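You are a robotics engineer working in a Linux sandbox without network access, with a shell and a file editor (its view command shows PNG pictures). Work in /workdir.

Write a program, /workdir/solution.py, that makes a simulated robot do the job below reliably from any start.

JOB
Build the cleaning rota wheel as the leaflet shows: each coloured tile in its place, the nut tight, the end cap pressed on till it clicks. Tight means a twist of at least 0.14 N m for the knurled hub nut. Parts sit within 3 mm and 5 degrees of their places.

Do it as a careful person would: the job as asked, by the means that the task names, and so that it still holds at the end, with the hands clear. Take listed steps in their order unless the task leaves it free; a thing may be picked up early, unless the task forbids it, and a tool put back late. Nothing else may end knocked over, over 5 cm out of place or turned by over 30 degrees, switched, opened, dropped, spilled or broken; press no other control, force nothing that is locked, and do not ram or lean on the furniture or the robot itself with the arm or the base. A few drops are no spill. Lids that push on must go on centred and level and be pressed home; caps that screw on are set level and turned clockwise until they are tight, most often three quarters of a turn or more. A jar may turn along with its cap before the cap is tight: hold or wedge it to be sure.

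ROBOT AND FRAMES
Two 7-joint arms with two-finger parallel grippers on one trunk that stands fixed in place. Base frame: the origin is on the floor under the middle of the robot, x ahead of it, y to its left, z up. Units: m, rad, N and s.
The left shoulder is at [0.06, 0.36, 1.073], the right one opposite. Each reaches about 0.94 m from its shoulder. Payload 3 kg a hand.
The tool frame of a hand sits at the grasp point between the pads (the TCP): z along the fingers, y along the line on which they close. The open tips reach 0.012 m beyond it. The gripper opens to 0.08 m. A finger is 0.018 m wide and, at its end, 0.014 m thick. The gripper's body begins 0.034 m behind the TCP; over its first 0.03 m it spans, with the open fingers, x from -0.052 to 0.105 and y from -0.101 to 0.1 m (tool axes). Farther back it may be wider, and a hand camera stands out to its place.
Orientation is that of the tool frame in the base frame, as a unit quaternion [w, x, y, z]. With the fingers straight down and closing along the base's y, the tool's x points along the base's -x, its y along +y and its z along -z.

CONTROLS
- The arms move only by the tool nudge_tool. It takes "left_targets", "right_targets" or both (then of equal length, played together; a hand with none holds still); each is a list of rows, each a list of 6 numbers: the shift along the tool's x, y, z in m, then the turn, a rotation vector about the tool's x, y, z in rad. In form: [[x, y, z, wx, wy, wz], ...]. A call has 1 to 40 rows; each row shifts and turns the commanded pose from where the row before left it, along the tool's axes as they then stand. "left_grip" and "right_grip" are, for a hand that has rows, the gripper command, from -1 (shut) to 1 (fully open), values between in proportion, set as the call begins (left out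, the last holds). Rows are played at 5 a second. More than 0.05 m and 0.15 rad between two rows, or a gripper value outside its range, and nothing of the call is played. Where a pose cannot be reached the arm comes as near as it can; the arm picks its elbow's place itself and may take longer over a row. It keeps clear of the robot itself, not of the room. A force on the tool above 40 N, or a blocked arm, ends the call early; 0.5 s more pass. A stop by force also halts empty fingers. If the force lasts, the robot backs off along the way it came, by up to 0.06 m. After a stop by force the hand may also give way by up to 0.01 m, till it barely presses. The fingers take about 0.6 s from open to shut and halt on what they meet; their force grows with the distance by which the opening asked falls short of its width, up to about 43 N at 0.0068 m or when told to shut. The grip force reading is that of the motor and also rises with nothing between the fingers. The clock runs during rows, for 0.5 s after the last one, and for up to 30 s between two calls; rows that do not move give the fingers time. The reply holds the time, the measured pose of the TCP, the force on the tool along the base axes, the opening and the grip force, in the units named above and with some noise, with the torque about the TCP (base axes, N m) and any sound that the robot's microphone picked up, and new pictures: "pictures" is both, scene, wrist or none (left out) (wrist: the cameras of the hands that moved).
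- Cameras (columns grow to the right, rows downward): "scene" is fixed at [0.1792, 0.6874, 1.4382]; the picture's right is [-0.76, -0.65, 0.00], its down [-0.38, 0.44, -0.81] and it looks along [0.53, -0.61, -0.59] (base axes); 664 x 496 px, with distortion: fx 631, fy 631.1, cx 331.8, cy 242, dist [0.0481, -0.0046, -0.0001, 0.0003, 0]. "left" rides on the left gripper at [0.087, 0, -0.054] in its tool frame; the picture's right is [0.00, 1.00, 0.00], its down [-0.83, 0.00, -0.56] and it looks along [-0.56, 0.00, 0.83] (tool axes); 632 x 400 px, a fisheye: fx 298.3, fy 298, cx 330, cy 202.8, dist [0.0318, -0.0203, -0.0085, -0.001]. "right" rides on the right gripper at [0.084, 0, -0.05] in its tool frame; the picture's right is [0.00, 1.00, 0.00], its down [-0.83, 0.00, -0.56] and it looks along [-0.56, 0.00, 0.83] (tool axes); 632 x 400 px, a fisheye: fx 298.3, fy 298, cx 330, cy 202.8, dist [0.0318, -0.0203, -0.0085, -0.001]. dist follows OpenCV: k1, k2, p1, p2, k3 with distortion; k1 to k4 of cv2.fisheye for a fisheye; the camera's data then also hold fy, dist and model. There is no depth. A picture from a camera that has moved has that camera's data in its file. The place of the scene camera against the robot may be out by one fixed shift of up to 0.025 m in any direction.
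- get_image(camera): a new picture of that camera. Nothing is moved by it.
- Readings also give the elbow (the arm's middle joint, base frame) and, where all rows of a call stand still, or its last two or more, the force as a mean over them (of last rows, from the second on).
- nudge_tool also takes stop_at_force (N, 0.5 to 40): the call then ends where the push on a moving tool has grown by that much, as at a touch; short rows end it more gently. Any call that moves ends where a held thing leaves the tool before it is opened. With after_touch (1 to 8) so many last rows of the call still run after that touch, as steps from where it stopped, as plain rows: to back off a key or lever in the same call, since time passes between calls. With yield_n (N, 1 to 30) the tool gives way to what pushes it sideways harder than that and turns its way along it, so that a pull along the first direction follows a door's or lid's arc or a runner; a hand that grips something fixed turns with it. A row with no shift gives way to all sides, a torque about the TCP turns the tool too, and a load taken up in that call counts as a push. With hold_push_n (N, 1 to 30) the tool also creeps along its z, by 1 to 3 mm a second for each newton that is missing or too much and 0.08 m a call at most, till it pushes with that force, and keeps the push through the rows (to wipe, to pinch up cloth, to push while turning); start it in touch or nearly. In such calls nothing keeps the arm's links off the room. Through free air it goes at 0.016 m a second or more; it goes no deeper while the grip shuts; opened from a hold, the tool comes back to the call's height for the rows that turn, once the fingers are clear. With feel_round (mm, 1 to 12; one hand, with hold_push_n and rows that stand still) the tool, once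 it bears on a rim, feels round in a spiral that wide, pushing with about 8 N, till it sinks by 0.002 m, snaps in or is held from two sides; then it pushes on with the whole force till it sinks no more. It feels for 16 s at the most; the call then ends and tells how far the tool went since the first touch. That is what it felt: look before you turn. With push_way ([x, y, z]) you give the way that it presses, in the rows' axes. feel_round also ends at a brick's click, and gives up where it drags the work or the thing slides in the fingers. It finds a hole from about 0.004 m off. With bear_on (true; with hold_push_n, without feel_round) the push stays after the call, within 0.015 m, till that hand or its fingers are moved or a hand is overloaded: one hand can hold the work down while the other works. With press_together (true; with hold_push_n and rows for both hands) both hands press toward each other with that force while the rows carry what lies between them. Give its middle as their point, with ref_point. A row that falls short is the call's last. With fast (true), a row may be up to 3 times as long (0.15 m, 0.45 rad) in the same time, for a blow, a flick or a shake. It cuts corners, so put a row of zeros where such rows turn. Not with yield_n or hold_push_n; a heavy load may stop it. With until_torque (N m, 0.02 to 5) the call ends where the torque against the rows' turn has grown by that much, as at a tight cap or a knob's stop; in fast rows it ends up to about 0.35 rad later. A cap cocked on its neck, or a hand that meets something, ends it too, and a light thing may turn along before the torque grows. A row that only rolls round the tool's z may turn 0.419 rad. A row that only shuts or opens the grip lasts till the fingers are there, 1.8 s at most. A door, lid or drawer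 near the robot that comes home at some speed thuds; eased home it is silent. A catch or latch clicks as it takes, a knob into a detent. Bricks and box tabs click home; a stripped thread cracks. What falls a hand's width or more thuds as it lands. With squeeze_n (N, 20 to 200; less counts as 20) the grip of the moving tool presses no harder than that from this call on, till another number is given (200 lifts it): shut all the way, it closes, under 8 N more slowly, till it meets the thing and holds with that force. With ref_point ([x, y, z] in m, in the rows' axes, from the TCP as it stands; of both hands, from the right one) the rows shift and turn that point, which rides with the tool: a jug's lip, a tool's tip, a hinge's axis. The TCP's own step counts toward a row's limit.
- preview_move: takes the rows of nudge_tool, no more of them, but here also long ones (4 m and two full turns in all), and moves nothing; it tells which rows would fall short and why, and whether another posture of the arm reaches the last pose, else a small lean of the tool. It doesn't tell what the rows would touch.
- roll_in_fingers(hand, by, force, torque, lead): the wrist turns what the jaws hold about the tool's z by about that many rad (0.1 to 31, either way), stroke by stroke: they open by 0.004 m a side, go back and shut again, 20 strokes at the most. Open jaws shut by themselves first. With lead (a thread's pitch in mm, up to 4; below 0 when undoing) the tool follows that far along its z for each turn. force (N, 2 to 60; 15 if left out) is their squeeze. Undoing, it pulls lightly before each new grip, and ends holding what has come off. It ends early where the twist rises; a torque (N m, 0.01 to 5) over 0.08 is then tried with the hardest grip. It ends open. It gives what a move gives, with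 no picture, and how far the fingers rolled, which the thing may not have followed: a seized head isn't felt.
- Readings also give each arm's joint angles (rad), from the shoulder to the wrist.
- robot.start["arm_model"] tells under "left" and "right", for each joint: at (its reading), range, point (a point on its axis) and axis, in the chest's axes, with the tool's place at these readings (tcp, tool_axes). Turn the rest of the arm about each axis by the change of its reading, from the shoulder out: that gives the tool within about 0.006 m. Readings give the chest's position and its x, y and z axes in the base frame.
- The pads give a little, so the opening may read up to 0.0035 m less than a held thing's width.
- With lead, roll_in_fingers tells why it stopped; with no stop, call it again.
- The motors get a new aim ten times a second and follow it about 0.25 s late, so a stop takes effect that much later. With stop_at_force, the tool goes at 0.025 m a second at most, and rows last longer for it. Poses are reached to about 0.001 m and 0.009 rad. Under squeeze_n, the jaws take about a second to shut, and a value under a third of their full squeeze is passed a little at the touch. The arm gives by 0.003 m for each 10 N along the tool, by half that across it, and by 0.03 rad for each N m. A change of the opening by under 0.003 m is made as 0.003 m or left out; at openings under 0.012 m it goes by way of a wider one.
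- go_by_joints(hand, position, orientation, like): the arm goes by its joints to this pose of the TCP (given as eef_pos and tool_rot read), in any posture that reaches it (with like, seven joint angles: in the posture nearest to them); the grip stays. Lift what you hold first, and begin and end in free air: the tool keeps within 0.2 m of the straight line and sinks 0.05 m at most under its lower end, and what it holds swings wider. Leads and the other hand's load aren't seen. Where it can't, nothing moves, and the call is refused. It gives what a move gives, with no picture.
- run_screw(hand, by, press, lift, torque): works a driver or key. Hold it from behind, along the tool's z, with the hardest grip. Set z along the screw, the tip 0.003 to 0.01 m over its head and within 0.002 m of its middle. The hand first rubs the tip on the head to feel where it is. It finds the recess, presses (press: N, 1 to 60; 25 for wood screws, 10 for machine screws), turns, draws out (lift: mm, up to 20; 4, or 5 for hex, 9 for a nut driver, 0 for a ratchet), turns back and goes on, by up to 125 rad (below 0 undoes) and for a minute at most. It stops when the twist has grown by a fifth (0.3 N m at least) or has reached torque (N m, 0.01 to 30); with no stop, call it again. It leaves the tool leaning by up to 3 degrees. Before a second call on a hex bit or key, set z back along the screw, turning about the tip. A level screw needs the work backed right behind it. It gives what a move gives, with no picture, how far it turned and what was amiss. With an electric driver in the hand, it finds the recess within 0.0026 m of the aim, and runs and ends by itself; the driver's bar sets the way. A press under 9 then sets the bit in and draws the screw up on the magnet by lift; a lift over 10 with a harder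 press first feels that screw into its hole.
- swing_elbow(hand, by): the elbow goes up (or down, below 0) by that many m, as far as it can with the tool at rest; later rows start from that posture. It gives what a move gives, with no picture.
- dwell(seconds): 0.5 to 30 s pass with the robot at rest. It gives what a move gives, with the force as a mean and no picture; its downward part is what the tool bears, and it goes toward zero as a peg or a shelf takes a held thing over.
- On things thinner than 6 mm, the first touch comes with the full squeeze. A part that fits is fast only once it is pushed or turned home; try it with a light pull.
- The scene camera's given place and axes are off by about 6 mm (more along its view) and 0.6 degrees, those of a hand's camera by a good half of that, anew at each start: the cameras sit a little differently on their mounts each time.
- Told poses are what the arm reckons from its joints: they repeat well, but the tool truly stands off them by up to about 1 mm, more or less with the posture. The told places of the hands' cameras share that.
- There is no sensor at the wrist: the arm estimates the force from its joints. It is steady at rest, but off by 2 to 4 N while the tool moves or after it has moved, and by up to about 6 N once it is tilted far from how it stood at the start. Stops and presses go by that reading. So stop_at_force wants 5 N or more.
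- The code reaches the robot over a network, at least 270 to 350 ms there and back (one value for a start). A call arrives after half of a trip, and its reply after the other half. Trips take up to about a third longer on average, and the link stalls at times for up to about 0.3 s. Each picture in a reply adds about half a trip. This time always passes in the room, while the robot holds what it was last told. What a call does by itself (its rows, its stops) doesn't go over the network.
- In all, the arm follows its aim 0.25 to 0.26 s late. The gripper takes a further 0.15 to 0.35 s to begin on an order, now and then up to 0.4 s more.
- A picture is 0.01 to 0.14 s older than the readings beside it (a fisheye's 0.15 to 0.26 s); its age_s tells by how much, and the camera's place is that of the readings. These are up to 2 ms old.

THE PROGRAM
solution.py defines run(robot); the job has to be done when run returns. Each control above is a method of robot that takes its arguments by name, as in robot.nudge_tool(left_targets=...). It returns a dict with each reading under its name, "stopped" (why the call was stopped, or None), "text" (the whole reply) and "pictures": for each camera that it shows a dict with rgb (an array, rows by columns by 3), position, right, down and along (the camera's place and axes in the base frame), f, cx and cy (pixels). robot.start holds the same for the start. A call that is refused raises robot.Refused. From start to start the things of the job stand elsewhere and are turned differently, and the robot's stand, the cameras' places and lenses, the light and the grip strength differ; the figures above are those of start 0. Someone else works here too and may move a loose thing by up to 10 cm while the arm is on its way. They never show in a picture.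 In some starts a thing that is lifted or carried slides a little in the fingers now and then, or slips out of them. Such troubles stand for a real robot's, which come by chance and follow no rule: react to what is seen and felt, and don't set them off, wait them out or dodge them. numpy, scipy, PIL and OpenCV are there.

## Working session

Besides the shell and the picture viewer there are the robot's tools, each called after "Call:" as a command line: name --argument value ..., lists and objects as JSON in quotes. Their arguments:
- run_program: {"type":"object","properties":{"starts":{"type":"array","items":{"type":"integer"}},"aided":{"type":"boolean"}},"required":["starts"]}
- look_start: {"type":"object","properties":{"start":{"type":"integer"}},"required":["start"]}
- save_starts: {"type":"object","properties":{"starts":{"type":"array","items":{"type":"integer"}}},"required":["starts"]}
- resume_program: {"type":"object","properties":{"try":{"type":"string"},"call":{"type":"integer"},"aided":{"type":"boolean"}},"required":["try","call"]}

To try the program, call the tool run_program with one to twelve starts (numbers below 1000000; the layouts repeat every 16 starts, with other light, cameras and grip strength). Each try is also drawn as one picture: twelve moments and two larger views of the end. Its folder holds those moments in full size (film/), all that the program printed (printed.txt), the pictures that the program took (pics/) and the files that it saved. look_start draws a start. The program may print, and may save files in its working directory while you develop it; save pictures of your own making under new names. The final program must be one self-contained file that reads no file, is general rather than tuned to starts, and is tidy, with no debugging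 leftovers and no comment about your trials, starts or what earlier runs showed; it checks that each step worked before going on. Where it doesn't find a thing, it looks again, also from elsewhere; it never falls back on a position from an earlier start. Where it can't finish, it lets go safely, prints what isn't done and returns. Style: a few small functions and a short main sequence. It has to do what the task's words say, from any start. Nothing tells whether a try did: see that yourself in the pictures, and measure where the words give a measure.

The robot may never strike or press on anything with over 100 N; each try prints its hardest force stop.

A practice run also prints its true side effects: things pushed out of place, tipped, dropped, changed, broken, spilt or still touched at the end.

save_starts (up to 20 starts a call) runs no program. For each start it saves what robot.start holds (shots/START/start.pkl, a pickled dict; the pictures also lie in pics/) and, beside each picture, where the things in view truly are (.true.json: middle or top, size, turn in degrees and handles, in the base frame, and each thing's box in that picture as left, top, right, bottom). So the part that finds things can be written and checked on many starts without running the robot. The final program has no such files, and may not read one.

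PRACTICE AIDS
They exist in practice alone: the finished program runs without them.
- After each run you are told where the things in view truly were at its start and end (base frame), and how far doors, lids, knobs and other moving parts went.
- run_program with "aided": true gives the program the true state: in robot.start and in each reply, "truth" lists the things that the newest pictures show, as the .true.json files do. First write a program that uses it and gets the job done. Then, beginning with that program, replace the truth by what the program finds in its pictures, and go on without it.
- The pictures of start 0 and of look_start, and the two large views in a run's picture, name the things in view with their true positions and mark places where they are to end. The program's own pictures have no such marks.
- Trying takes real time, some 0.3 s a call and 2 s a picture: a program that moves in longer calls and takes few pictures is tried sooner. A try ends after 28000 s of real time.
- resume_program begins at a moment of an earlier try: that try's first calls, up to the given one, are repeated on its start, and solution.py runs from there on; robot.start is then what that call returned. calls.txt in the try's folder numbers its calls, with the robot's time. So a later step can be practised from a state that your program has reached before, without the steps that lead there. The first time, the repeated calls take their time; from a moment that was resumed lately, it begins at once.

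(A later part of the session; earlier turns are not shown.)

```bash
cd /workdir; cat dev/p4_job.py
```

```text
# ---------------------------------------------------------------- the bench

class Bench:
    """The arms, and what is known of the things on the table."""

    def __init__(self, robot):
        self.arms = [Arm(robot, "left"), Arm(robot, "right")]
        self.base, self.leaflet, self.kit = make_base(), make_leaflet(), make_kit()
        self.stand, self.facing = NEAR, 0.0   # where the base's post stood at first, and the base's heading then
        self.handled = None                   # the part that a hand went for last
        self.tight = self.clicked = False

    def use(self, arm):
        for other in self.arms:
            if other is not arm:
                other.park()
        return arm

    def place(self, part):
        return self.base.pose @ part.seat

    def stands_at(self, goal):
        return np.linalg.norm(self.base.pose[:2, 3] - goal) < 0.02

    def loose(self):
        return [part for part in self.kit.values() if not part.done]

    def missing(self):
        return [part for part in self.loose() if part.pose is None]

    def others(self, part):
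        """The other things whose poses are known, with these poses."""
        things = [thing for thing in (self.base, self.leaflet, *self.kit.values()) if thing is not part]
        poses = [self.place(thing) if thing.done else thing.pose for thing in things]
        return [(thing, pose) for thing, pose in zip(things, poses) if pose is not None]

    def covers(self, part):
        """The solids that can hide a part."""
        return [planes for thing, pose in self.others(part) for planes in placed(pose, thing.solids)]

    def obstacles(self, part, post=True):
        points = np.vstack([moved(pose, thing.points) for thing, pose in self.others(part)])
        return points if post else points[np.linalg.norm(points[:, :2] - self.base.pose[:2, 3], axis=1) > 0.005]

    def ground(self, part, pose, scale, post=False):
        """The height of what lies under a part's outline, drawn to a scale."""
        points = self.obstacles(part, post)
        under = distance(placed(levelled(pose), [prism(part.outline * scale, -1, 1)]), points) < 0
        return points[under, 2].max(initial=TABLE)

    def could_rest(self, part, pose):
        """Whether a pose is neither sunk into something nor in the air."""
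        low, high = self.ground(part, pose, 0.4), self.ground(part, pose, 1 + 0.008 / part.radius, post=True)
        return low - 0.008 < pose[2, 3] < high + 0.008

    def lane(self, goal):
        """Points all over the stretch of table that the base crosses when its post goes to a goal."""
        plate = moved(self.base.pose, surface(self.base.outline, 0, 0.01))
        return np.vstack([plate + np.r_[goal - self.base.pose[:2, 3], 0] * share for share in (0.4, 1)])


def overhead(point, aim, height, lean=35 * DEG):
    """The waypoint from which the hand's camera, at that height, looks at a point on the table."""
    axes = tool_pose([0, 0, 0, aim, lean, 0])[:3, :3]
    sight = axes @ (-0.56, 0, 0.83)
    return np.r_[(point[0], point[1], TABLE) + sight * height / sight[2] - axes @ (0.086, 0, -0.052), aim, lean, 0]


def sides(arm, point):
    """The aims and leans with which an arm looks at a point from different sides."""
    across = -90 * DEG * np.sign(arm.shoulder[1])
    ahead = [(arm.bearing(point) + turn * DEG, 40 * DEG) for turn in (0, -45, 45)]
    return (np.pi, 0), (across, 0), (across, 30 * DEG), ahead[0], (-across, 0), *ahead[1:]


def sight_base(bench, arm):
    """Pictures of the base from several sides, each with the base's pose in the camera's frame."""
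    base, sightings = bench.base, []
    for x, y in (0.56, 0.05), (0.6, 0.15), (0.6, -0.05), (0.52, 0.05):
        if arm.travel(np.array([x, y, TABLE + 0.27, np.pi, 0, 0])):
            found, share = search(arm.look(), base, [], ANYHOW)
            if share > 0.55:
                break
    else:
        raise Trouble("the rota base was not found")
    post = found[:3, 3]
    for (aim, lean), back in zip(sides(arm, post), (0, 0.04, 0.02, 0, 0.06)):
        if arm.travel(overhead(post - back * toward(arm.bearing(post)), aim, 0.23, lean)):
            view = arm.look()
            pose, share = fit(view, base, found, ANYHOW, search=0.012)
            if share < 0.55:
                pose, share = search(view, base, [], ANYHOW)
            if share > 0.55:
                sightings.append((view, between(view.camera, pose)))
    return sightings


def calibrate(bench, arm):
    """Finds how the camera truly sits on the hand: in the way that makes all sightings of the base agree."""
    def misses(values):
        error, stand = frame(values[:3], values[3:6]), frame(values[6:9], (0, 0, values[9]))
        rows = [twist(between(stand, view.told @ error @ seen)) / np.repeat((0.0005, 0.002), 3)
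                for view, seen in sightings]
        return np.r_[np.ravel(rows), values[:6] / np.repeat((0.006, 0.01), 3), (values[8] - TABLE) / 0.0004]

    for _ in range(3):
        sightings = sight_base(bench, bench.use(arm))
        if len(sightings) >= 3:
            last = sightings[-1][0].told @ sightings[-1][1]
            result = least_squares(misses, np.r_[np.zeros(6), last[:2, 3], TABLE, heading(last)], x_scale=1e-3)
            if np.abs(result.fun).max() < 5:
                arm.mount_error = frame(result.x[:3], result.x[3:6])
                bench.base.pose = frame(result.x[6:9], (0, 0, result.x[9]))
                return
    raise Trouble(f"the {arm.side} camera could not be calibrated")


def measure_base(bench, view, solids=()):
    """Updates the base's pose from a picture; False if the base is not where it was."""
    pose, share = fit(view, bench.base, bench.base.pose, (0.002, 0.002, 0.001, 0.002, 0.002, 0.02),
                      [*bench.covers(bench.base), *solids], search=0.004)
    if share > 0.5:
        bench.base.pose = pose
    return share > 0.5


def find_base(bench, view):
    """Updates the base's pose from a picture, wherever it stands; False if it is not seen."""
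    if measure_base(bench, view):
        return True
    base, known = bench.base, bench.base.pose
    for guess in itertools.chain([known], guesses(view, base, [])):
        base.pose = guess   # the parts that are in place go with it
        base.pose = fit(view, base, guess, ON_TABLE, bench.covers(base), search=0.012)[0]
        if measure_base(bench, view):
            return True
    base.pose = known
    return False


def look_round(bench, part):
    """Pictures of a part from several sides."""
    middle, points, views = part.middle(part.pose), bench.obstacles(part), []
    for arm in sorted(bench.arms, key=lambda arm: arm.span(part.pose)):
        for aim, lean in sides(arm, middle) if len(views) < 3 else ():
            waypoint = lifted(overhead(middle, aim, 0.22, lean), middle[2] - TABLE)
            if len(views) < 5 and clearance(hand_solids(0.08), [waypoint], points) > 0.012:
                if arm.posture(waypoint) is not None and bench.use(arm).travel(waypoint):
                    views.append(arm.look())
    return views


def rough_pose(bench, views, part):
    """The level pose, on top of anything, that the pictures bear out best; None if none will do."""
    solids, poses = bench.covers(part), []
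    for pose in candidates(views, part, solids):
        if not any(near(pose, other, 0.004, 0.1) for other in poses) and bench.could_rest(part, pose):
            poses.append(pose)
    scores = [evidence(views, part, pose, solids) for pose in poses]
    return poses[np.argmax(scores)] if max(scores, default=0) > 0.15 else None


def examine(bench, part):
    """Learns how a part lies that is roughly found: it may rest or lean on something, or have tipped over."""
    views = look_round(bench, part)
    pose = exact_pose(views, part, part.pose, bench.covers(part)) if views else None
    if pose is not None and is_level(pose):
        gap = pose[2, 3] - bench.ground(part, pose, 0.9)
        pose = raised(pose, -gap if abs(gap) < 0.004 else 0)
    part.pose = None if pose is None else right_way_up(views, part, pose)


def survey(bench, doubtful=None):
    """Looks over the table, from one place after another, until the base and the loose parts are found."""
    base_found, views = False, []
    for part in bench.loose():
        part.pose = None
    for x, y in (0.75, 0.04), (0.75, -0.2), (0.75, 0.28), (0.62, 0.38), (0.85, 0.35), (0.82, -0.25), (0.62, -0.3):
        arm = bench.use(bench.arms[y < 0])
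        if not arm.travel(overhead((x, y), 0, 0.36)):
            continue
        views.append(arm.look())
        if len(views) == 1 or bench.leaflet.pose is None:
            bench.leaflet.pose = next(guesses(views[-1], bench.leaflet, []), bench.leaflet.pose)
        base_found = base_found or find_base(bench, views[-1])
        for part in sorted(bench.loose(), key=lambda part: -part.radius):
            if part.pose is None or not bench.could_rest(part, part.pose):
                pose, share = search(views[-1], part, bench.covers(part))
                part.pose = by_print(views[-1], part, pose) if share > FOUND and bench.could_rest(part, pose) else None
        if base_found and not bench.missing():
            break
    for part in bench.loose():
        if part.pose is None or part is doubtful:
            part.pose = rough_pose(bench, views, part) if part.pose is None else part.pose
            if part.pose is not None:
                examine(bench, part)


# ---------------------------------------------------------------- planning

def is_level(pose):
    return tilt(pose) < 5 * DEG


def face_down(part):
    return bool(part.marks and tilt(part.pose) > 145 * DEG)


def lying(part):
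    """The pose in which a part is taken to lie: tilted no more than one move of the hand can put right."""
    if is_level(part.pose):
        return levelled(part.pose)
    hinge = np.cross(part.pose[:3, 2], (0, 0, 1))
    excess = frame(turn=hinge / np.linalg.norm(hinge) * max(tilt(part.pose) - 70 * DEG, 0))
    return part.pose_about(part.middle(part.pose), twist(excess @ part.pose)[3:])


def grasps(part, seating):
    """Ways to hold a part: (cost, aim and lean in the part's frame, how far the TCP stands back from its middle)."""
    if part.is_tile:
        stances = ((30, 0.016), (25, 0.016), (20, 0.022), (35, 0.01)) if seating else \
            ((15, 0), (0, 0), (30, 0.004), (15, 0.022), (0, -0.022))
        return [(rank * 0.4, side * 90 * DEG, lean * DEG, back)
                for side in (-1, 1) for rank, (lean, back) in enumerate(stances)]
    leans, shifts = ((40, 35, 45) if seating else (30, 15, 40, 48)), [0]
    if not is_level(part.pose):
        leans, shifts = (60, 63) if face_down(part) else (15, 30, 0, 40, 48, -12, -22), (0, -0.005, 0.005)
    return [(rank * 0.5 + abs(shift) * 200, aim * DEG, lean * DEG, 0.007 * np.sin(lean * DEG) + shift)
            for aim in range(0, 360, 15) for rank, lean in enumerate(leans) for shift in shifts]


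def holding(part, pose, aim, lean, back):
    """The waypoint at which the fingers hold a part that has this pose; the hand rolls only a little with it."""
    tips = 0.012 * np.cos(lean) + 0.009 * abs(np.sin(lean))
    waypoint = as_waypoint(pose @ tool_pose(np.r_[(0, 0, part.grip_from + tips) - back * toward(aim), aim, lean, 0]))
    return np.r_[waypoint[:5], np.clip(waypoint[5], -14 * DEG, 14 * DEG)]


def lifted(waypoint, height):
    return waypoint + (0, 0, height, 0, 0, 0)


def clearance(solids, waypoints, points):
    """The least distance from solids that ride with the tool to the points."""
    least = 0.02
    for pose in map(tool_pose, waypoints):
        close = points[(np.linalg.norm(points - pose[:3, 3], axis=1) < 0.17) & (points[:, 2] > pose[2, 3] - 0.05)]
        if len(close):
            least = min(least, distance(solids, moved(np.linalg.inv(pose), close)).min())
    return least


class Plan:
    """How an arm takes a part and carries it, turning it, to above its seat or a spot on the table."""

    def __init__(self, arm, part, grasp, start, goal, turn, seating):
        self.arm, self.part, self.grasp, self.seating = arm, part, grasp, seating
        self.start, self.take = start, holding(part, start, *grasp[1:])
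        self.goal = frame(goal[:3, 3], (0, 0, self.take[3] + turn - grasp[1]))
        self.put = holding(part, self.goal, *grasp[1:])
        self.put[3] = self.take[3] + turn
        self.hover = TABLE + POST + 0.012 - goal[2, 3] if seating and not part.is_tile else 0.03
        self.cost = grasp[0] + 0.2 * abs(turn) + 3 * abs(self.take[5])
        self.opening, self.joints, self.lift = 0.08, None, 0.04

    def route(self):
        """Low over the table, then up and on to the seat with the hand trailing; a ring comes in from its own side."""
        side = np.copysign(1, toward(self.put[3] + 90 * DEG) @ (self.take - self.put)[:3])
        way = self.put[3] + side * (180 if self.part.is_tile else 120) * DEG
        before = self.put + np.r_[0.11 * self.seating * toward(way), 0, 0, 0]
        carry = TABLE + self.lift - self.goal[2, 3]
        rise, high = max(TABLE + self.lift - self.start[2, 3], 0.03), max(carry, self.hover)
        return [self.take, lifted(self.take, rise), lifted(before, carry),
                lifted(before, high), lifted(self.put, high), lifted(self.put, self.hover)]

    def room_to_grip(self, points):
        """How wide the fingers may open round the part, and a cost for how near they come to things."""
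        descent = [lifted(self.take, height) for height in (0, 0.01, 0.025)]
        beside = points[points[:, 2] > hand_bottom(self.take, self.part.width) - 0.0005]
        for margin in 0.016, 0.011, 0.007:
            room = clearance(hand_solids(self.part.width + margin), descent, beside)
            if room > margin / 4:
                break
        cost = (max(0.008 - room, 0) / 0.003) ** 2 + (0.016 - margin) * 200 if room > 0.001 else np.inf
        return self.part.width + margin, cost

    def room_to_carry(self, points):
        """Chooses the lowest carrying height that clears everything, and returns a cost for it."""
        part, tall = self.part, points[points[:, 2] > TABLE + 0.03] if self.seating else points
        if (part.is_tile or not self.seating) and clearance(hand_solids(part.width + 0.01), [self.put], tall) < 0.004:
            return np.inf
        load = hand_solids(part.width) + placed(between(tool_pose(self.take), self.start), part.solids)
        for self.lift in (0.04, 0.07, POST + 0.02)[face_down(part):]:
            way = filled_in(self.route()[1:-1], 0.015, 0.15)
            if clearance(load, way, points[points[:, 2] > TABLE + self.lift - 0.012]) > 0.005:
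                return (self.lift - 0.04) * 35
        return np.inf


def turns(arm, part, grasp, start, goal, seating):
    """By how much the hand may turn on its way with a part that it holds like this."""
    take = holding(part, start, *grasp[1:])
    askew = abs(tool_pose(take)[:3, 1] @ start[:3, 2])
< truncated lines 304-410 >
...et something beside the {part.name}")
    arm.grip(0)
    if not holds(arm, part):
        raise Trouble(f"the fingers missed the {part.name}")
    held = between(arm.pose, part.pose)
    held[1, 3] = 0
    return held


def measure_held(view, part, held):
    """The pose of a held part in the tool's frame, as a picture shows it: it may have slid."""
    if not holds(view.arm, part):
        raise Trouble(f"the {part.name} slipped out of the fingers")
    for scale in 1, 2.5:
        pose, share = fit(view, part, view.tool @ held, np.multiply(IN_HAND, scale), about=view.tool, search=0.004 * scale)
        if share > CONFIRMED and near(view.tool @ held, pose, 0.008, 8 * DEG):
            return between(view.tool, pose)
    raise Trouble(f"the {part.name} slid in the fingers")


def line_up(bench, plan, held):
    """The tool's pose that seats the held part, by a fresh picture of part and base, and the part's place in it."""
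    arm, part = plan.arm, plan.part
    view = arm.look()
    held = measure_held(view, part, held)
    if not measure_base(bench, view, placed(view.tool @ held, part.solids)):
        raise Trouble("the base is not where it was")
    seat = bench.place(part)
    turn = heading(seat if part.is_tile or part.marks else view.tool @ held)
    return frame(seat[:3, 3], (0, 0, turn)) @ np.linalg.inv(held), held[:3, 3]


def insert(bench, plan, held):
    """Lowers a tile into its pocket or a ring onto the post; where it catches, tries again a little to one side."""
    arm, part = plan.arm, plan.part
    entry = (RIB if part.is_tile else POST) - part.seat[2, 3]
    for attempt in range(9):
        goal, middle = line_up(bench, plan, held)
        goal = frame(0.0006 * np.sqrt(attempt) * toward(2.4 * attempt)) @ goal
        if not arm.settle(raised(goal, entry + 0.003), middle):
            arm.move(raised(goal, entry - 0.006), 0.002, stop_at_force=6)
            if arm.pose[2, 3] > goal[2, 3] + entry - 0.0035 and not part.is_tile and attempt % 2:
                arm.feel_down()
            if arm.pose[2, 3] < goal[2, 3] + entry - 0.0035:
                return goal
        arm.move(raised(arm.pose, 0.012 + 0.013 * part.is_tile))
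    raise Trouble(f"the {part.name} did not go into its place")


def lower_ring(bench, plan, goal):
    """Guides a ring down the post, past its shoulder, as far as the hand has room."""
    arm, points = plan.arm, bench.obstacles(plan.part, post=False)
    solids = hand_solids(plan.part.width + 0.009)
    for height in np.arange(0.0005, arm.pose[2, 3] - goal[2, 3], 0.001):
        if distance(solids, moved(np.linalg.inv(raised(goal, height)), points)).min() > 0.001:
            arm.move(raised(goal, height), 0.004, stop_at_force=8)
            for _ in range(2):
                if arm.pose[2, 3] > goal[2, 3] + height + 0.005 and holds(arm, plan.part):
                    arm.feel_down()
            return


def let_go(arm, part):
    arm.grip(max(part.width + 0.009, arm.opening))
    arm.move(raised(arm.pose, 0.045))


def put_back(plan):
    """Returns what the hand still holds to where it was taken, by the way it came."""
    arm, way = plan.arm, filled_in(plan.route())
    if holds(arm, plan.part):
        reached = np.linalg.norm(way[:, :3] - arm.pose[:3, 3], axis=1).argmin()
        if reached > 1:
            arm.follow(way[reached:0:-1])
        arm.move(tool_pose(plan.take), 0.004, stop_at_force=6)
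    let_go(arm, plan.part)


def check_put(bench, plan):
    """Looks how a part lies that has been let go."""
    view, part = plan.arm.look(), plan.part
    if plan.seating:
        part.pose = bench.place(part)
        measure_base(bench, view)
    expected = bench.place(part) if plan.seating else plan.goal
    part.pose, share = fit(view, part, expected, ANYHOW if plan.seating else ON_TABLE, bench.covers(part))
    if share < CONFIRMED:
        raise Trouble(f"the {part.name} is not where it was put")
    if not plan.seating:
        part.stopovers.append(part.pose)
    if not is_level(plan.start):
        examine(bench, part)


def carry(bench, plan):
    """Carries out a plan. Afterwards the part's pose is known again."""
    arm, part, bench.handled = plan.arm, plan.part, plan.part
    if not look_closely(bench, plan):
        return
    try:
        held = pick(plan)
        if arm.follow(plan.route()):
            raise Trouble(f"the {part.name} " + ("met something" if holds(arm, part) else "slipped out") + " on its way")
        if plan.seating:
            goal = insert(bench, plan, held)
            if not part.is_tile:
                lower_ring(bench, plan, goal)
        elif holds(arm, part):
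            arm.move(tool_pose(plan.put), 0.005, stop_at_force=7)
    except Trouble:
        put_back(plan)
        raise
    let_go(arm, part)
    check_put(bench, plan)


def in_place(bench, part):
    if part.pose is None:
        return False
    off = between(bench.place(part), part.pose)
    if part.is_tile:
        proud = moved(off, at_height(part.outline, 0))[:, 2].max()
        return np.linalg.norm(off[:2, 3]) < 0.0023 and abs(heading(off)) < 3.5 * DEG and proud < 0.0042
    depth = max(0.004, 9e-5 / part.radius)   # a picture tells a ring's height by its size, so coarsely for a small one
    return np.linalg.norm(off[:2, 3]) < 0.0025 and abs(off[2, 3]) < depth and tilt(off) < 5 * DEG


def approach(bench, options):
    """Takes a hand to above the start of the easiest of the options (arm, route). Returns that option."""
    rated = []
    for arm in bench.arms:
        routes = [route for owner, route in options if owner is arm]
        joints, strains = arm.chain.rate([[lifted(route[0], 0.09), *route] for route in routes])
        rated += [(strain + 3 * route[0][4] + arm.parked, arm, route, posture)
                  for route, posture, strain in zip(routes, joints, strains) if np.isfinite(strain)]
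    for _, arm, route, posture in sorted(rated, key=lambda option: option[0])[:3]:
        if bench.use(arm).travel(lifted(route[0], 0.03), posture):
            return arm, route
    raise Trouble("no hand can get there")


def over_post(bench, height, leans=(0,)):
    """Takes a hand to above the post and measures the base anew. Returns the arm and its waypoint at that height."""
    post = bench.base.pose[:3, 3]
    arm, (end,) = approach(bench, [(arm, [np.r_[post[:2], TABLE + height, arm.bearing(post) + aim * DEG, lean * DEG, 0]])
                                   for arm in bench.arms for lean in leans
                                   for aim in ((-15, 15) if lean else (135, 180, 225))])
    arm.grip(0.046)
    if not measure_base(bench, arm.look()):
        raise Trouble("the base is not where it was")
    return arm, np.r_[bench.base.pose[:2, 3], end[2:]]


def slide_base(bench, goal):
    """Slides the base over the table by the top of its post, keeping it to its first heading."""
    arm, grasp = over_post(bench, POST + 0.004, (0, 35))
    turn = np.clip(bench.facing - heading(bench.base.pose), -12 * DEG, 12 * DEG)
    if not arm.move(tool_pose(grasp), 0.005, stop_at_force=9):
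        arm.grip(0)
        if arm.opening > 0.004:
            arm.move(tool_pose(np.r_[goal, grasp[2:] + (0, turn, 0, 0)]), 0.005, stop_at_force=25)
            bench.base.pose[:2, 3] = arm.pose[:2, 3]
    arm.grip(0.03)
    arm.move(raised(arm.pose, 0.03))
    if not find_base(bench, arm.look()):
        raise Trouble("the base did not slide as it should")


def in_lane(bench, goal):
    """The loose parts that the base would run into on its way to a goal."""
    lane = bench.lane(goal)
    return [part for part in bench.loose() if part.pose is not None
            and distance(placed(part.pose, [prism(part.outline, -0.02, part.height)]), lane).min() < 0.005]


def way_out(bench, part):
    """The shift that gives a part most room without driving it against anything; none if it has most where it is."""
    points, corners = bench.obstacles(part), moved(part.pose, part.corners)
    points, footprint = points[points[:, 2] > corners[:, 2].min() + 0.003], [prism(corners[:, :2], 0, 2)]
    present = distance(footprint, points).min()
    options = [(min(present, 0.035) + 0.001, np.zeros(3))]
    for way in map(toward, np.arange(0, 360, 15) * DEG):
        for length in np.arange(0.01, 0.13, 0.01):
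            room, (x, y, _) = distance(footprint, points - length * way).min(), corners.mean(0) + length * way
            if room < min(present, 0.004) - 0.001 or x < TABLE_X[0] + part.radius + 0.02 or not -0.38 < y < 0.5:
                break
            options.append((min(room, 0.035) - 0.05 * length - 0.2 * length * way[0] * (x > 0.7), length * way))
    return max(options, key=lambda option: option[0])[1]


def drag(bench, part, shift):
    """Drags a part with the shut fingertips pressed on its top."""
    points, options = bench.obstacles(part), []
    for aim, lean in itertools.product(np.arange(0, 360, 30) * DEG, np.array([0, 20, 35, 55]) * DEG):
        touch = lifted(np.r_[part.middle(part.pose), aim, lean, 0], part.height / 2 + 0.014)
        route = [touch, touch + np.r_[shift, 0, 0, 0]]
        if clearance(hand_solids(0), filled_in([lifted(touch, 0.04), *route]), points) > 0.001:
            options += [(arm, route) for arm in bench.arms]
    arm, (touch, _) = approach(bench, options)
    arm.grip(0)
    if arm.move(tool_pose(lifted(touch, -0.012)), 0.003, stop_at_force=6):
        arm.move(frame(shift) @ arm.pose, 0.003, hold_push_n=6, push_way=(-arm.pose[2, :3]).tolist())
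    arm.move(raised(arm.pose, 0.03))


def make_way(bench, part):
    """Lays the nearest neighbour of a part aside."""
    around = [other for other in bench.loose() if other is not part and other.pose is not None]
    gaps = [distance(placed(other.pose, other.solids), moved(part.pose, part.points)).min() for other in around]
    for gap, other in sorted(zip(gaps, around), key=lambda pair: pair[0]):
        plan = gap < 0.05 and plan_aside(bench, other, [moved(part.pose, part.points * 2)])
        if plan:
            return carry(bench, plan)
    raise Trouble(f"no hand can get at the {part.name}")


def set_aside(bench, part):
    """Lays a part flat on a free spot, or does what lets a hand get at it."""
    plan, bench.handled = plan_aside(bench, part), part
    if plan:
        return carry(bench, plan)
    rides, shift = part.pose[2, 3] > TABLE + PLATE - 0.002, way_out(bench, part)
    if rides and not bench.stands_at(NEAR) and set(in_lane(bench, NEAR)) <= {part}:
        slide_base(bench, NEAR)
    elif shift.any():
        drag(bench, part, shift)
    else:
        return make_way(bench, part)
    survey(bench, part)


# ---------------------------------------------------------------- the job

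def persist(bench, step, *arguments):
    """Repeats a step until it reports success; after trouble, everything is looked at anew."""
    troubles = 0
    for _ in range(25):
        try:
            if step(bench, *arguments):
                return
        except Trouble as trouble:
            troubles += 1
            if troubles > 7:
                raise
            print(f"{trouble}; looking again")
            survey(bench, bench.handled)
    raise Trouble("the work makes no headway")


def move_base(bench, goal):
    """One move toward having the base's post at a goal; True when it is there."""
    if not bench.stands_at(goal):
        blocking = in_lane(bench, goal)
        if blocking:
            set_aside(bench, blocking[0])
        else:
            slide_base(bench, goal)
    return bench.stands_at(goal)


def mount(bench, part):
    """One move toward having the part in its place; True when it is there."""
    if part.pose is None:
        raise Trouble(f"the {part.name} is not to be seen")
    if not in_place(bench, part):
        plan = best_plan(bench, part) if is_level(part.pose) else None
        if plan and (plan.cost < 6 or bench.stands_at(NEAR)):
            carry(bench, plan)
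        elif bench.stands_at(NEAR) or not is_level(part.pose) or part.pose[2, 3] > TABLE + 0.005:
            set_aside(bench, part)
        else:
            move_base(bench, NEAR)
    part.done = in_place(bench, part)
    return part.done


def tighten(bench):
    """Runs the nut down the thread; True when the twist has twice reached the torque with the nut on the collar."""
    nut = bench.kit["nut"]
    arm, grasp = over_post(bench, nut.seat[2, 3] + 0.0145)
    if arm.move(tool_pose(grasp), 0.005, stop_at_force=9):
        raise Trouble("the fingers met something beside the nut")
    arm.settle(tool_pose(grasp), np.zeros(3))
    stalls = 0
    while stalls < 2 and (stalls or arm.pose[2, 3] > TABLE + NUT_TIGHT + 0.011):
        stopped = arm.call("roll_in_fingers", hand=arm.side, by=15, force=15, lead=PITCH, torque=TORQUE)
        if stopped and "torque" not in stopped:
            break
        stalls = stalls + 1 if stopped else 0
    let_go(arm, nut)
    view = arm.look()
    find_base(bench, view)
    pose, share = fit(view, nut, bench.base.pose @ frame((0, 0, NUT_TIGHT + 0.002)), ON_POST)
    height = between(bench.base.pose, pose)[2, 3] if share > CONFIRMED else NUT_LOOSE
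    nut.seat = frame((0, 0, np.clip(height, NUT_TIGHT, NUT_LOOSE)))
    bench.tight = stalls == 2 and height < NUT_TIGHT + 0.003
    return bench.tight


def press_cap(bench):
    """Sets the cap on and presses it with the shut fingertips; True when its click has been heard."""
    cap = bench.kit["cap"]
    if not cap.done and not mount(bench, cap):
        return False
    arm, touch = over_post(bench, cap.seat[2, 3] + cap.height + 0.0135)
    arm.grip(0)
    arm.settle(tool_pose(lifted(touch, 0.012)), np.zeros(3))
    for force in 15, 28:
        arm.move(tool_pose(lifted(touch, -0.025)), 0.003, stop_at_force=force)
        bench.clicked = any(word in each.heard for each in bench.arms for word in ("snap", "click"))
        arm.move(tool_pose(lifted(touch, 0.012)), 0.005)
        if bench.clicked:
            return True
    let_go(arm, cap)
    cap.done = fit(arm.look(), cap, bench.place(cap), ON_POST)[1] > CONFIRMED
    raise Trouble("the cap did not click")


def assemble(bench):
    for arm in bench.arms[::-1]:
        calibrate(bench, arm)
    survey(bench)
    bench.stand, bench.facing = bench.base.pose[:2, 3].copy(), heading(bench.base.pose)
    for part in list(bench.kit.values())[:-1]:
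        persist(bench, mount, part)
    persist(bench, tighten)
    persist(bench, move_base, np.minimum(bench.stand, (FARTHEST, 1)))
    for arm in bench.arms:
        arm.heard = ""
    persist(bench, press_cap)


def run(robot):
    bench = Bench(robot)
    try:
        assemble(bench)
    except Trouble as trouble:
        undone = [f"{part.name} not in place" for part in bench.loose()]
        undone += ["nut not tight"] * (not bench.tight) + ["cap not clicked on"] * (not bench.clicked)
        print(f"Stopped because {trouble}. Not done: {', '.join(undone)}.")
    for arm in bench.arms:
        arm.park()
```

```bash
cd /workdir; sed -n 300,412p dev/p4_job.py
```

```text
def turns(arm, part, grasp, start, goal, seating):
    """By how much the hand may turn on its way with a part that it holds like this."""
    take = holding(part, start, *grasp[1:])
    askew = abs(tool_pose(take)[:3, 1] @ start[:3, 2])
    if askew > (0.35 if part.is_tile else 0.1) or hand_bottom(take, part.width + 0.016) < TABLE + 0.0005:
        return []
    if part.is_tile or (part.marks and seating):
        turn = wrapped(heading(goal) + grasp[1] - take[3])
        return [turn, turn - np.sign(turn) * 2 * np.pi][:1 + (abs(turn) > 150 * DEG)]
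    if not is_level(start):
        return [0, wrapped(arm.bearing(goal[:3, 3]) - take[3])]
    if abs(wrapped(take[3] - arm.bearing(start[:3, 3]))) > 100 * DEG:
        return []
    return [0] if part.marks else [wrapped(arm.bearing(goal[:3, 3]) + off * DEG - take[3]) for off in (-35, 0, 35)]


def reachable_plans(bench, part, legs, seating):
    """The plans for legs (start, goal, cost) that an arm can follow, cheapest first."""
    found = []
    for arm in bench.arms:
        plans = [(Plan(arm, part, grasp, start, goal, turn, seating), cost)
                 for start, goal, cost in legs if max(arm.span(start), arm.span(goal)) < 0.93
                 for grasp in grasps(part, seating) for turn in turns(arm, part, grasp, start, goal, seating)]
        routes = [[lifted(plan.take, 0.15), *plan.route(), plan.put] for plan, _ in plans]
        for (plan, cost), joints, strain in zip(plans, *arm.chain.rate(routes)):
            plan.joints, plan.cost = joints, plan.cost + cost + strain
            found.append(plan)
    return sorted((plan for plan in found if np.isfinite(plan.cost)), key=lambda plan: plan.cost)


def clearest(bench, part, plans):
    """The cheapest of the plans once the things in their way are counted."""
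    best, least, points, grips = None, np.inf, bench.obstacles(part), {}
    for plan in itertools.takewhile(lambda plan: plan.cost < least, plans):
        if plan.grasp not in grips:
            grips[plan.grasp] = plan.room_to_grip(points)
        plan.opening, cost = grips[plan.grasp]
        plan.cost += cost
        plan.cost += plan.room_to_carry(points) if plan.cost < least else 0
        if plan.cost < least:
            best, least = plan, plan.cost
    return best


def free_spots(bench, part, keep_clear=()):
    """Poses near the robot in which a part would lie clear of the other things and of the base's lane."""
    taken = np.r_[bench.obstacles(part), bench.lane(NEAR), bench.lane(bench.stand), *keep_clear][:, :2]
    places = [(x, y) for x in np.arange(0.53 + part.radius, 0.76, 0.04) for y in np.arange(-0.34, 0.48, 0.04)]
    places = [place for place in places if np.linalg.norm(taken - place, axis=1).min() > part.radius + 0.015]
    chosen = []
    for place in sorted(places, key=lambda place: np.hypot(place[0] - 0.55, place[1] - bench.base.pose[1, 3])):
        if all(np.hypot(*np.subtract(place, other)) > 0.07 for other in chosen):
            chosen.append(place)
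    headings = np.arange(0, 360, 30) * DEG if part.is_tile else [heading(part.pose)]
    return [frame((*place, TABLE), (0, 0, angle)) for place in chosen[:8] for angle in headings]


def plan_aside(bench, part, keep_clear=()):
    """A plan that lays a part out of the way. One that lies on its face is stood on its edge, whichever way round."""
    spots = free_spots(bench, part, keep_clear)
    if face_down(part):
        starts = [part.pose_about(part.middle(part.pose), 90 * DEG * toward(way * DEG)) for way in range(0, 360, 30)]
    else:
        starts, spots = [lying(part)], spots if part.is_tile else spots[:4]
    return clearest(bench, part, reachable_plans(bench, part, list(itertools.product(starts, spots, [0])), False))


def best_plan(bench, part):
    """A plan that seats the part, or else one that lays it where the arms can get it to its seat."""
    start, seat = lying(part), bench.place(part)
    direct = clearest(bench, part, reachable_plans(bench, part, [(start, seat, 0)], True))
    if direct and direct.cost < 2.5 + 4 * len(part.stopovers):
        return direct
    spots = [spot for spot in free_spots(bench, part) if not any(near(spot, old, 0.03, 0.8) for old in part.stopovers)]
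    onward = {}
    for plan in reachable_plans(bench, part, [(spot, seat, 2) for spot in spots], True):
        onward.setdefault(id(plan.start), (start, plan.start, plan.cost))
    relay = clearest(bench, part, reachable_plans(bench, part, list(onward.values())[:24 if part.is_tile else 3], False))
    return min(filter(None, (direct, relay)), key=lambda plan: plan.cost, default=None)


# ---------------------------------------------------------------- handling

def holds(arm, part):
    return abs(arm.opening - part.width + 0.0015) < 0.003


def look_closely(bench, plan):
    """Takes the open hand to above a part and looks at it. False if it lies otherwise than planned."""
    arm, part = bench.use(plan.arm), plan.part
    if not arm.travel(lifted(plan.take, 0.05), plan.joints):
        raise Trouble(f"the {arm.side} hand did not get to the {part.name}")
    arm.grip(plan.opening)
    if not is_level(part.pose):
        return True
    view = arm.look()
    pose, share = fit(view, part, part.pose, ON_TABLE, bench.covers(part))
    if share < CONFIRMED:
        raise Trouble(f"the {part.name} is not where it was")
    part.pose = by_print(view, part, pose)
    return is_level(part.pose) and near(plan.start, part.pose, 0.007, 10 * DEG)


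def pick(plan):
    """Grips the part. Returns its pose in the tool's frame."""
    arm, part = plan.arm, plan.part
    take = holding(part, lying(part), *plan.grasp[1:]) if is_level(part.pose) else plan.take
    plan.take = np.r_[take[:3], plan.take[3] + wrapped(take[3] - plan.take[3]), take[4:]]
    arm.move(tool_pose(lifted(take, 0.022)))
    if arm.move(tool_pose(take), 0.005, stop_at_force=9) and arm.pose[2, 3] > take[2] + 0.004:
        raise Trouble(f"the fingers met something beside the {part.name}")
    arm.grip(0)
    if not holds(arm, part):
```

```bash
cd /workdir; cat dev/p1_model.py
```

```text
"""Builds the cleaning rota wheel as its leaflet shows.

Poses are 4x4 matrices in the robot's base frame. A waypoint is (x, y, z, aim, lean, roll): the
fingers point down, leaning toward the heading `aim`, with the hand's camera on the upper side.
"""
import functools
import itertools

import cv2
import numpy as np
from scipy.optimize import differential_evolution, least_squares
from scipy.spatial import ConvexHull
from scipy.spatial.transform import Rotation

DEG = np.pi / 180
TABLE = 0.74                                   # height of the table's top
TABLE_X, TABLE_Y = (0.50, 1.06), (-0.55, 0.62)  # the stretch of it that is searched; a wall bounds the right
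PLATE, RIB, POST = 0.014, 0.0198, 0.101        # heights on the rota base
SHOULDER = 0.073                               # where the post widens below its thread
NUT_LOOSE, NUT_TIGHT, PITCH = 0.081, 0.0735, 1.25   # the nut's height where the thread takes it and when tight; mm a turn
TORQUE = 0.3                                   # N m: twice what counts as tight
NEAR = np.array([0.67, 0.05])                  # with its post here, all of the base is in reach
FARTHEST = 0.755                               # up to this x the hands reach the post from above


class Trouble(Exception):
    """A step did not work."""


# ---------------------------------------------------------------- geometry

def frame(shift=(0, 0, 0), turn=(0, 0, 0)):
    pose = np.eye(4)
    pose[:3, :3], pose[:3, 3] = Rotation.from_rotvec(turn).as_matrix(), shift
    return pose


def twist(pose):
    """Shift and rotation vector of a pose."""
    return np.r_[pose[:3, 3], Rotation.from_matrix(pose[:3, :3]).as_rotvec()]


def between(first, second):
    return np.linalg.inv(first) @ second


def moved(pose, points):
    return np.asarray(points) @ pose[:3, :3].T + pose[:3, 3]


def raised(pose, height):
    return frame((0, 0, height)) @ pose


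def heading(pose):
    return np.arctan2(pose[1, 0], pose[0, 0])


def tilt(pose):
    return np.arccos(np.clip(pose[2, 2], -1, 1))


def near(first, second, shift, turn):
    change = twist(between(first, second))
    return np.linalg.norm(change[:3]) < shift and np.linalg.norm(change[3:]) < turn


def levelled(pose):
    return frame(pose[:3, 3], (0, 0, heading(pose)))


def toward(angle):
    return np.array([np.cos(angle), np.sin(angle), 0.0])


def wrapped(angle):
    return (angle + np.pi) % (2 * np.pi) - np.pi


def tool_pose(waypoint):
    """The tool's pose at a waypoint, or its poses at an array of them."""
    waypoint = np.asarray(waypoint, float)
    turn = Rotation.from_euler("ZYX", waypoint[..., 3:].reshape(-1, 3) * (1, -1, 1)).as_matrix()
    pose = np.tile(np.eye(4), (len(turn), 1, 1))
    pose[:, :3, :3], pose[:, :3, 3] = turn * (1, -1, -1), waypoint[..., :3].reshape(-1, 3)
    return pose.reshape(waypoint.shape[:-1] + (4, 4))


def as_waypoint(pose):
    return np.r_[pose[:3, 3], Rotation.from_matrix(pose[:3, :3] * (1, -1, -1)).as_euler("ZYX") * (1, -1, 1)]


def filled_in(route, step=0.02, turn=0.1):
    """The waypoints of a route, with more between them."""
    points = [np.asarray(route[0], float)]
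    for start, end in zip(route, route[1:]):
        change = np.subtract(end, start)
        count = max(np.linalg.norm(change[:3]) / step, np.abs(change[3:]).sum() / turn, 1)
        points.extend(np.linspace(start, end, int(np.ceil(count)) + 1)[1:])
    return np.array(points)


def circle(radius, count=36):
    return np.array([radius * toward(a)[:2] for a in np.arange(count) * 2 * np.pi / count])


def rectangle(x0, x1, y0, y1):
    return np.array([(x0, y0), (x1, y0), (x1, y1), (x0, y1)])


def at_height(outline, z):
    return np.c_[outline, np.full(len(outline), z)]


def prism(outline, low, high):
    """A convex solid, as the planes that bound it."""
    hull = ConvexHull(np.r_[at_height(outline, low), at_height(outline, high)])
    return np.unique(hull.equations.round(7), axis=0)


def placed(pose, solids):
    return [planes @ np.linalg.inv(pose) for planes in solids]


def distance(solids, points):
    """About how far each point lies outside the solids."""
    return np.min([(planes[:, :3] @ points.T + planes[:, 3:]).max(0) for planes in solids], axis=0)


def hidden(eye, points, solids, margin):
    """Which points a solid covers: the line of sight passes all its planes inward before it passes one outward."""
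    covered, rays = np.zeros(len(points), bool), np.ascontiguousarray((points - eye).T, np.float32)
    for planes in solids:
        outside = planes[:, :3] @ eye + planes[:, 3] - margin
        pace = (-planes[:, :3] / outside[:, None]).astype(np.float32)
        covered |= (pace[outside > 0] @ rays).min(0, initial=np.inf) > (pace[outside < 0] @ rays).max(0, initial=1)
    return covered


def rim(outline, z, spacing, inward=False):
    """Points along the edge of a level face, each with the way that leads off the face."""
    rows = []
    for start, end in zip(outline, np.roll(outline, -1, axis=0)):
        length = np.linalg.norm(end - start)
        out = (end - start)[::-1] * (1, -1) / length * (-1 if inward else 1)
        count = max(1, int(length / spacing))
        rows += [(*(start + (end - start) * (i + 0.5) / count), z, *out, 0) for i in range(count)]
    return np.array(rows)


def surface(outline, z, spacing=0.005):
    """Points all over a level face."""
    low, high = outline.min(0), outline.max(0)
    grid = at_height(np.mgrid[low[0]:high[0]:spacing, low[1]:high[1]:spacing].reshape(2, -1).T, z)
    return np.r_[grid[distance([prism(outline, z - 1, z + 1)], grid) < 0], rim(outline, z, spacing / 2)[:, :3]]


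def hand_shapes(opening):
    """Palm, wrist, the block on the hand's back, fingers and camera, as prisms in the tool frame."""
    half = opening / 2
    shapes = [(rectangle(-0.021, 0.021, -0.101, 0.101), -0.06, -0.034),
              (rectangle(-0.030, 0.030, -0.104, 0.104), -0.12, -0.06),
              (circle(0.06, 8), -0.2, -0.105),
              (rectangle(-0.052, 0, -0.018, 0.018), -0.08, -0.045)]
    for side in (-1, 1):
        shapes += [(rectangle(-0.009, 0.009, side * half, side * (half + 0.014)), -0.034, 0.012),
                   (rectangle(-0.011, 0.011, side * half, side * (half + 0.026)), -0.034, -0.012)]
    return shapes + [(rectangle(0, 0.07, -0.008, 0.008), -0.096, -0.07),
                     (rectangle(0.068, 0.106, -0.017, 0.017), -0.085, -0.046)]


@functools.lru_cache
def hand_solids(opening):
    return [prism(*shape) for shape in hand_shapes(opening)]


def hand_bottom(waypoint, opening):
    """The height of the hand's lowest corner."""
    corners = np.vstack([at_height(outline, end) for outline, _, end in hand_shapes(opening)])
    return moved(tool_pose(waypoint), corners)[:, 2].min()


# ---------------------------------------------------------------- the kit

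# Print that repeats round a part: how often, the bearing of one mark, its radii, and whether it is light (1) or dark (-1)
SPOKES = (6, 30 * DEG, np.r_[0.027:0.034:0.001, 0.06:0.064:0.001], -1)
WEEKS = (4, -2.4 * DEG, np.linspace(0.019, 0.025, 7), 1)


class Part:
    """A part of the kit. Its frame lies in the middle of its underside; `seat` is its place on the base."""

    def __init__(self, name, colour, tiers, seat=None, bore=0.0, marks=None):
        self.name, self.colour, self.seat, self.bore, self.marks = name, colour, seat, bore, marks
        self.outline, self.face = tiers[0]
        self.is_tile = len(self.outline) == 4
        self.height = tiers[-1][1]
        self.grip_from = 0.0075 if self.height > 0.017 or self.is_tile else 0.002   # the fingertips stay above this
        self.width, self.radius = np.ptp(tiers[-1][0][:, 0]), np.linalg.norm(self.outline, axis=1).max()
        self.solids = [prism(outline, 0, top) for outline, top in tiers]
        self.points = np.vstack([surface(outline, top) for outline, top in tiers])
        self.corners = np.vstack([at_height(outline, z) for outline, top in tiers for z in (0, top)])
        self.edges = rim(self.outline, self.face, 0.003)
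        if bore:
            self.edges = np.r_[self.edges, rim(circle(bore, 16), self.height, 1, inward=True)]
        self.turns = range(0, 360, 8) if self.is_tile else [0]   # the headings in which it is sought
        self.mottled = []                                        # where its colour tells nothing
        self.domed = False                                       # closed on top, which blends into its side
        self.pose, self.done = None, False
        self.stopovers = []                                      # where it has been laid down on its way

    def middle(self, pose):
        return moved(pose, (0, 0, self.height / 2))

    def pose_about(self, middle, turn):
        return frame(middle, turn) @ frame((0, 0, -self.height / 2))

    def contour(self, eye):
        """The edges that show to an eye in the part's frame."""
        edges = self.edges.copy()
        if self.domed:
            edges[np.sum(edges[:, 3:] * (eye - edges[:, :3]), axis=1) > 0, 2] = 0
        return edges


def make_tile(name, colour, bearing):
    outline = np.array([(-0.0221, -0.0323), (0.0221, -0.0578), (0.0221, 0.0578), (-0.0221, 0.0323)])
    seat = frame(0.08225 * toward(bearing * DEG) + (0, 0, PLATE), (0, 0, bearing * DEG))
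    return Part(name + " tile", colour, [(outline, 0.016)], seat)


def make_ring(name, colour, tiers, seat, bore=0.00435, marks=None):
    tiers = [(circle(radius), top) for radius, top in tiers]
    return Part(name, colour, tiers, frame((0, 0, seat)), bore, marks)


def make_cap():
    cap = make_ring("end cap", (4, 12, 0.3), [(0.009, 0.0155)], 0.093, bore=0)
    cap.domed = True
    cap.corners = np.vstack([at_height(circle(radius), z) for radius, z in ((0.009, 0), (0.009, 0.0135), (0.0068, 0.0168))])
    return cap


def make_base():
    """The base's frame lies under its post, with x leading away from the label."""
    plate, label = rectangle(-0.138, 0.114, -0.13, 0.13), rectangle(-0.135, -0.115, -0.121, 0.121)
    base = Part("base", (38, 9, 0.25), [(plate, PLATE)])
    hexagon = circle(1 / np.cos(30 * DEG), 6)[::-1, ::-1]
    edges = [rim(plate, PLATE, 0.008), rim(label, PLATE, 0.008, inward=True)]
    edges[0] = edges[0][(edges[0][:, 3] < 0.5) | (np.abs(edges[0][:, 1]) > 0.07)]
    for apothem, inward in (0.0558, True), (0.0595, False), (0.105, True), (0.1086, False):
        edges.append(rim(hexagon * apothem, RIB, 0.008, inward))
    spoke = rim(rectangle(0.073, 0.12, -0.0013, 0.0013), RIB, 0.008)
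    spoke = spoke[spoke[:, 3] == 0]
    for bearing in np.arange(30, 360, 60) * DEG:
        edges.append(moved(frame(turn=(0, 0, bearing)), spoke.reshape(-1, 3)).reshape(-1, 6))
    base.edges = np.vstack(edges)
    ribs = base.edges[base.edges[:, 2] > PLATE, :3]
    post = [at_height(circle(0.004, 6), z) for z in np.linspace(PLATE, POST, 20)]
    base.points = np.vstack([base.points, ribs, *post])
    base.solids.append(prism(circle(0.004, 8), 0, POST))
    base.turns, base.mottled = range(-42, 43, 3), [prism(hexagon * 0.1086, -1, 1), prism(label, -1, 1)]
    return base


def make_leaflet():
    """The leaflet leans back from its lower edge, in the middle of which its frame lies."""
    leaflet = Part("leaflet", "white", [(rectangle(0, 0.018, -0.21, 0.21), 0.004)])
    leaflet.turns, leaflet.mottled = range(-30, 31, 2), [prism(rectangle(0.018, 0.1, -0.3, 0.3), -1, 1)]
    leaflet.points = np.array([(0.45 * z, y, z) for y in np.linspace(-0.215, 0.215, 44) for z in np.arange(0, 0.27, 0.01)])
    leaflet.solids = [np.array([(-0.91, 0, 0.41, 0), (0, -1, 0, -0.21), (0, 1, 0, -0.21), (1, 0, 0, -0.2)])]
    return leaflet


def make_kit():
    """The parts in the leaflet's order. A colour is (hue, its spread, least saturation), white or black."""
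    return dict(
        blue=make_tile("blue", (221, 20, 0.35), 300),
        yellow=make_tile("yellow", (56, 12, 0.45), 240),
        red=make_tile("red", (4, 12, 0.3), 180),
        purple=make_tile("purple", (282, 22, 0.25), 120),
        green=make_tile("green", (123, 22, 0.25), 60),
        orange=make_tile("orange", (28, 11, 0.68), 0),
        spacer=make_ring("spacer bush", "white", [(0.0193, 0.018)], PLATE),
        wheel=make_ring("room number wheel", "white", [(0.067, 0.005), (0.0175, 0.019)], 0.032, marks=SPOKES),
        disc=make_ring("week disc", (175, 18, 0.35), [(0.0274, 0.012)], 0.051, marks=WEEKS),
        collar=make_ring("brass collar", (42, 12, 0.58), [(0.01325, 0.010)], 0.063),
        nut=make_ring("hub nut", "black", [(0.0159, 0.016)], NUT_LOOSE),
        cap=make_cap())
```

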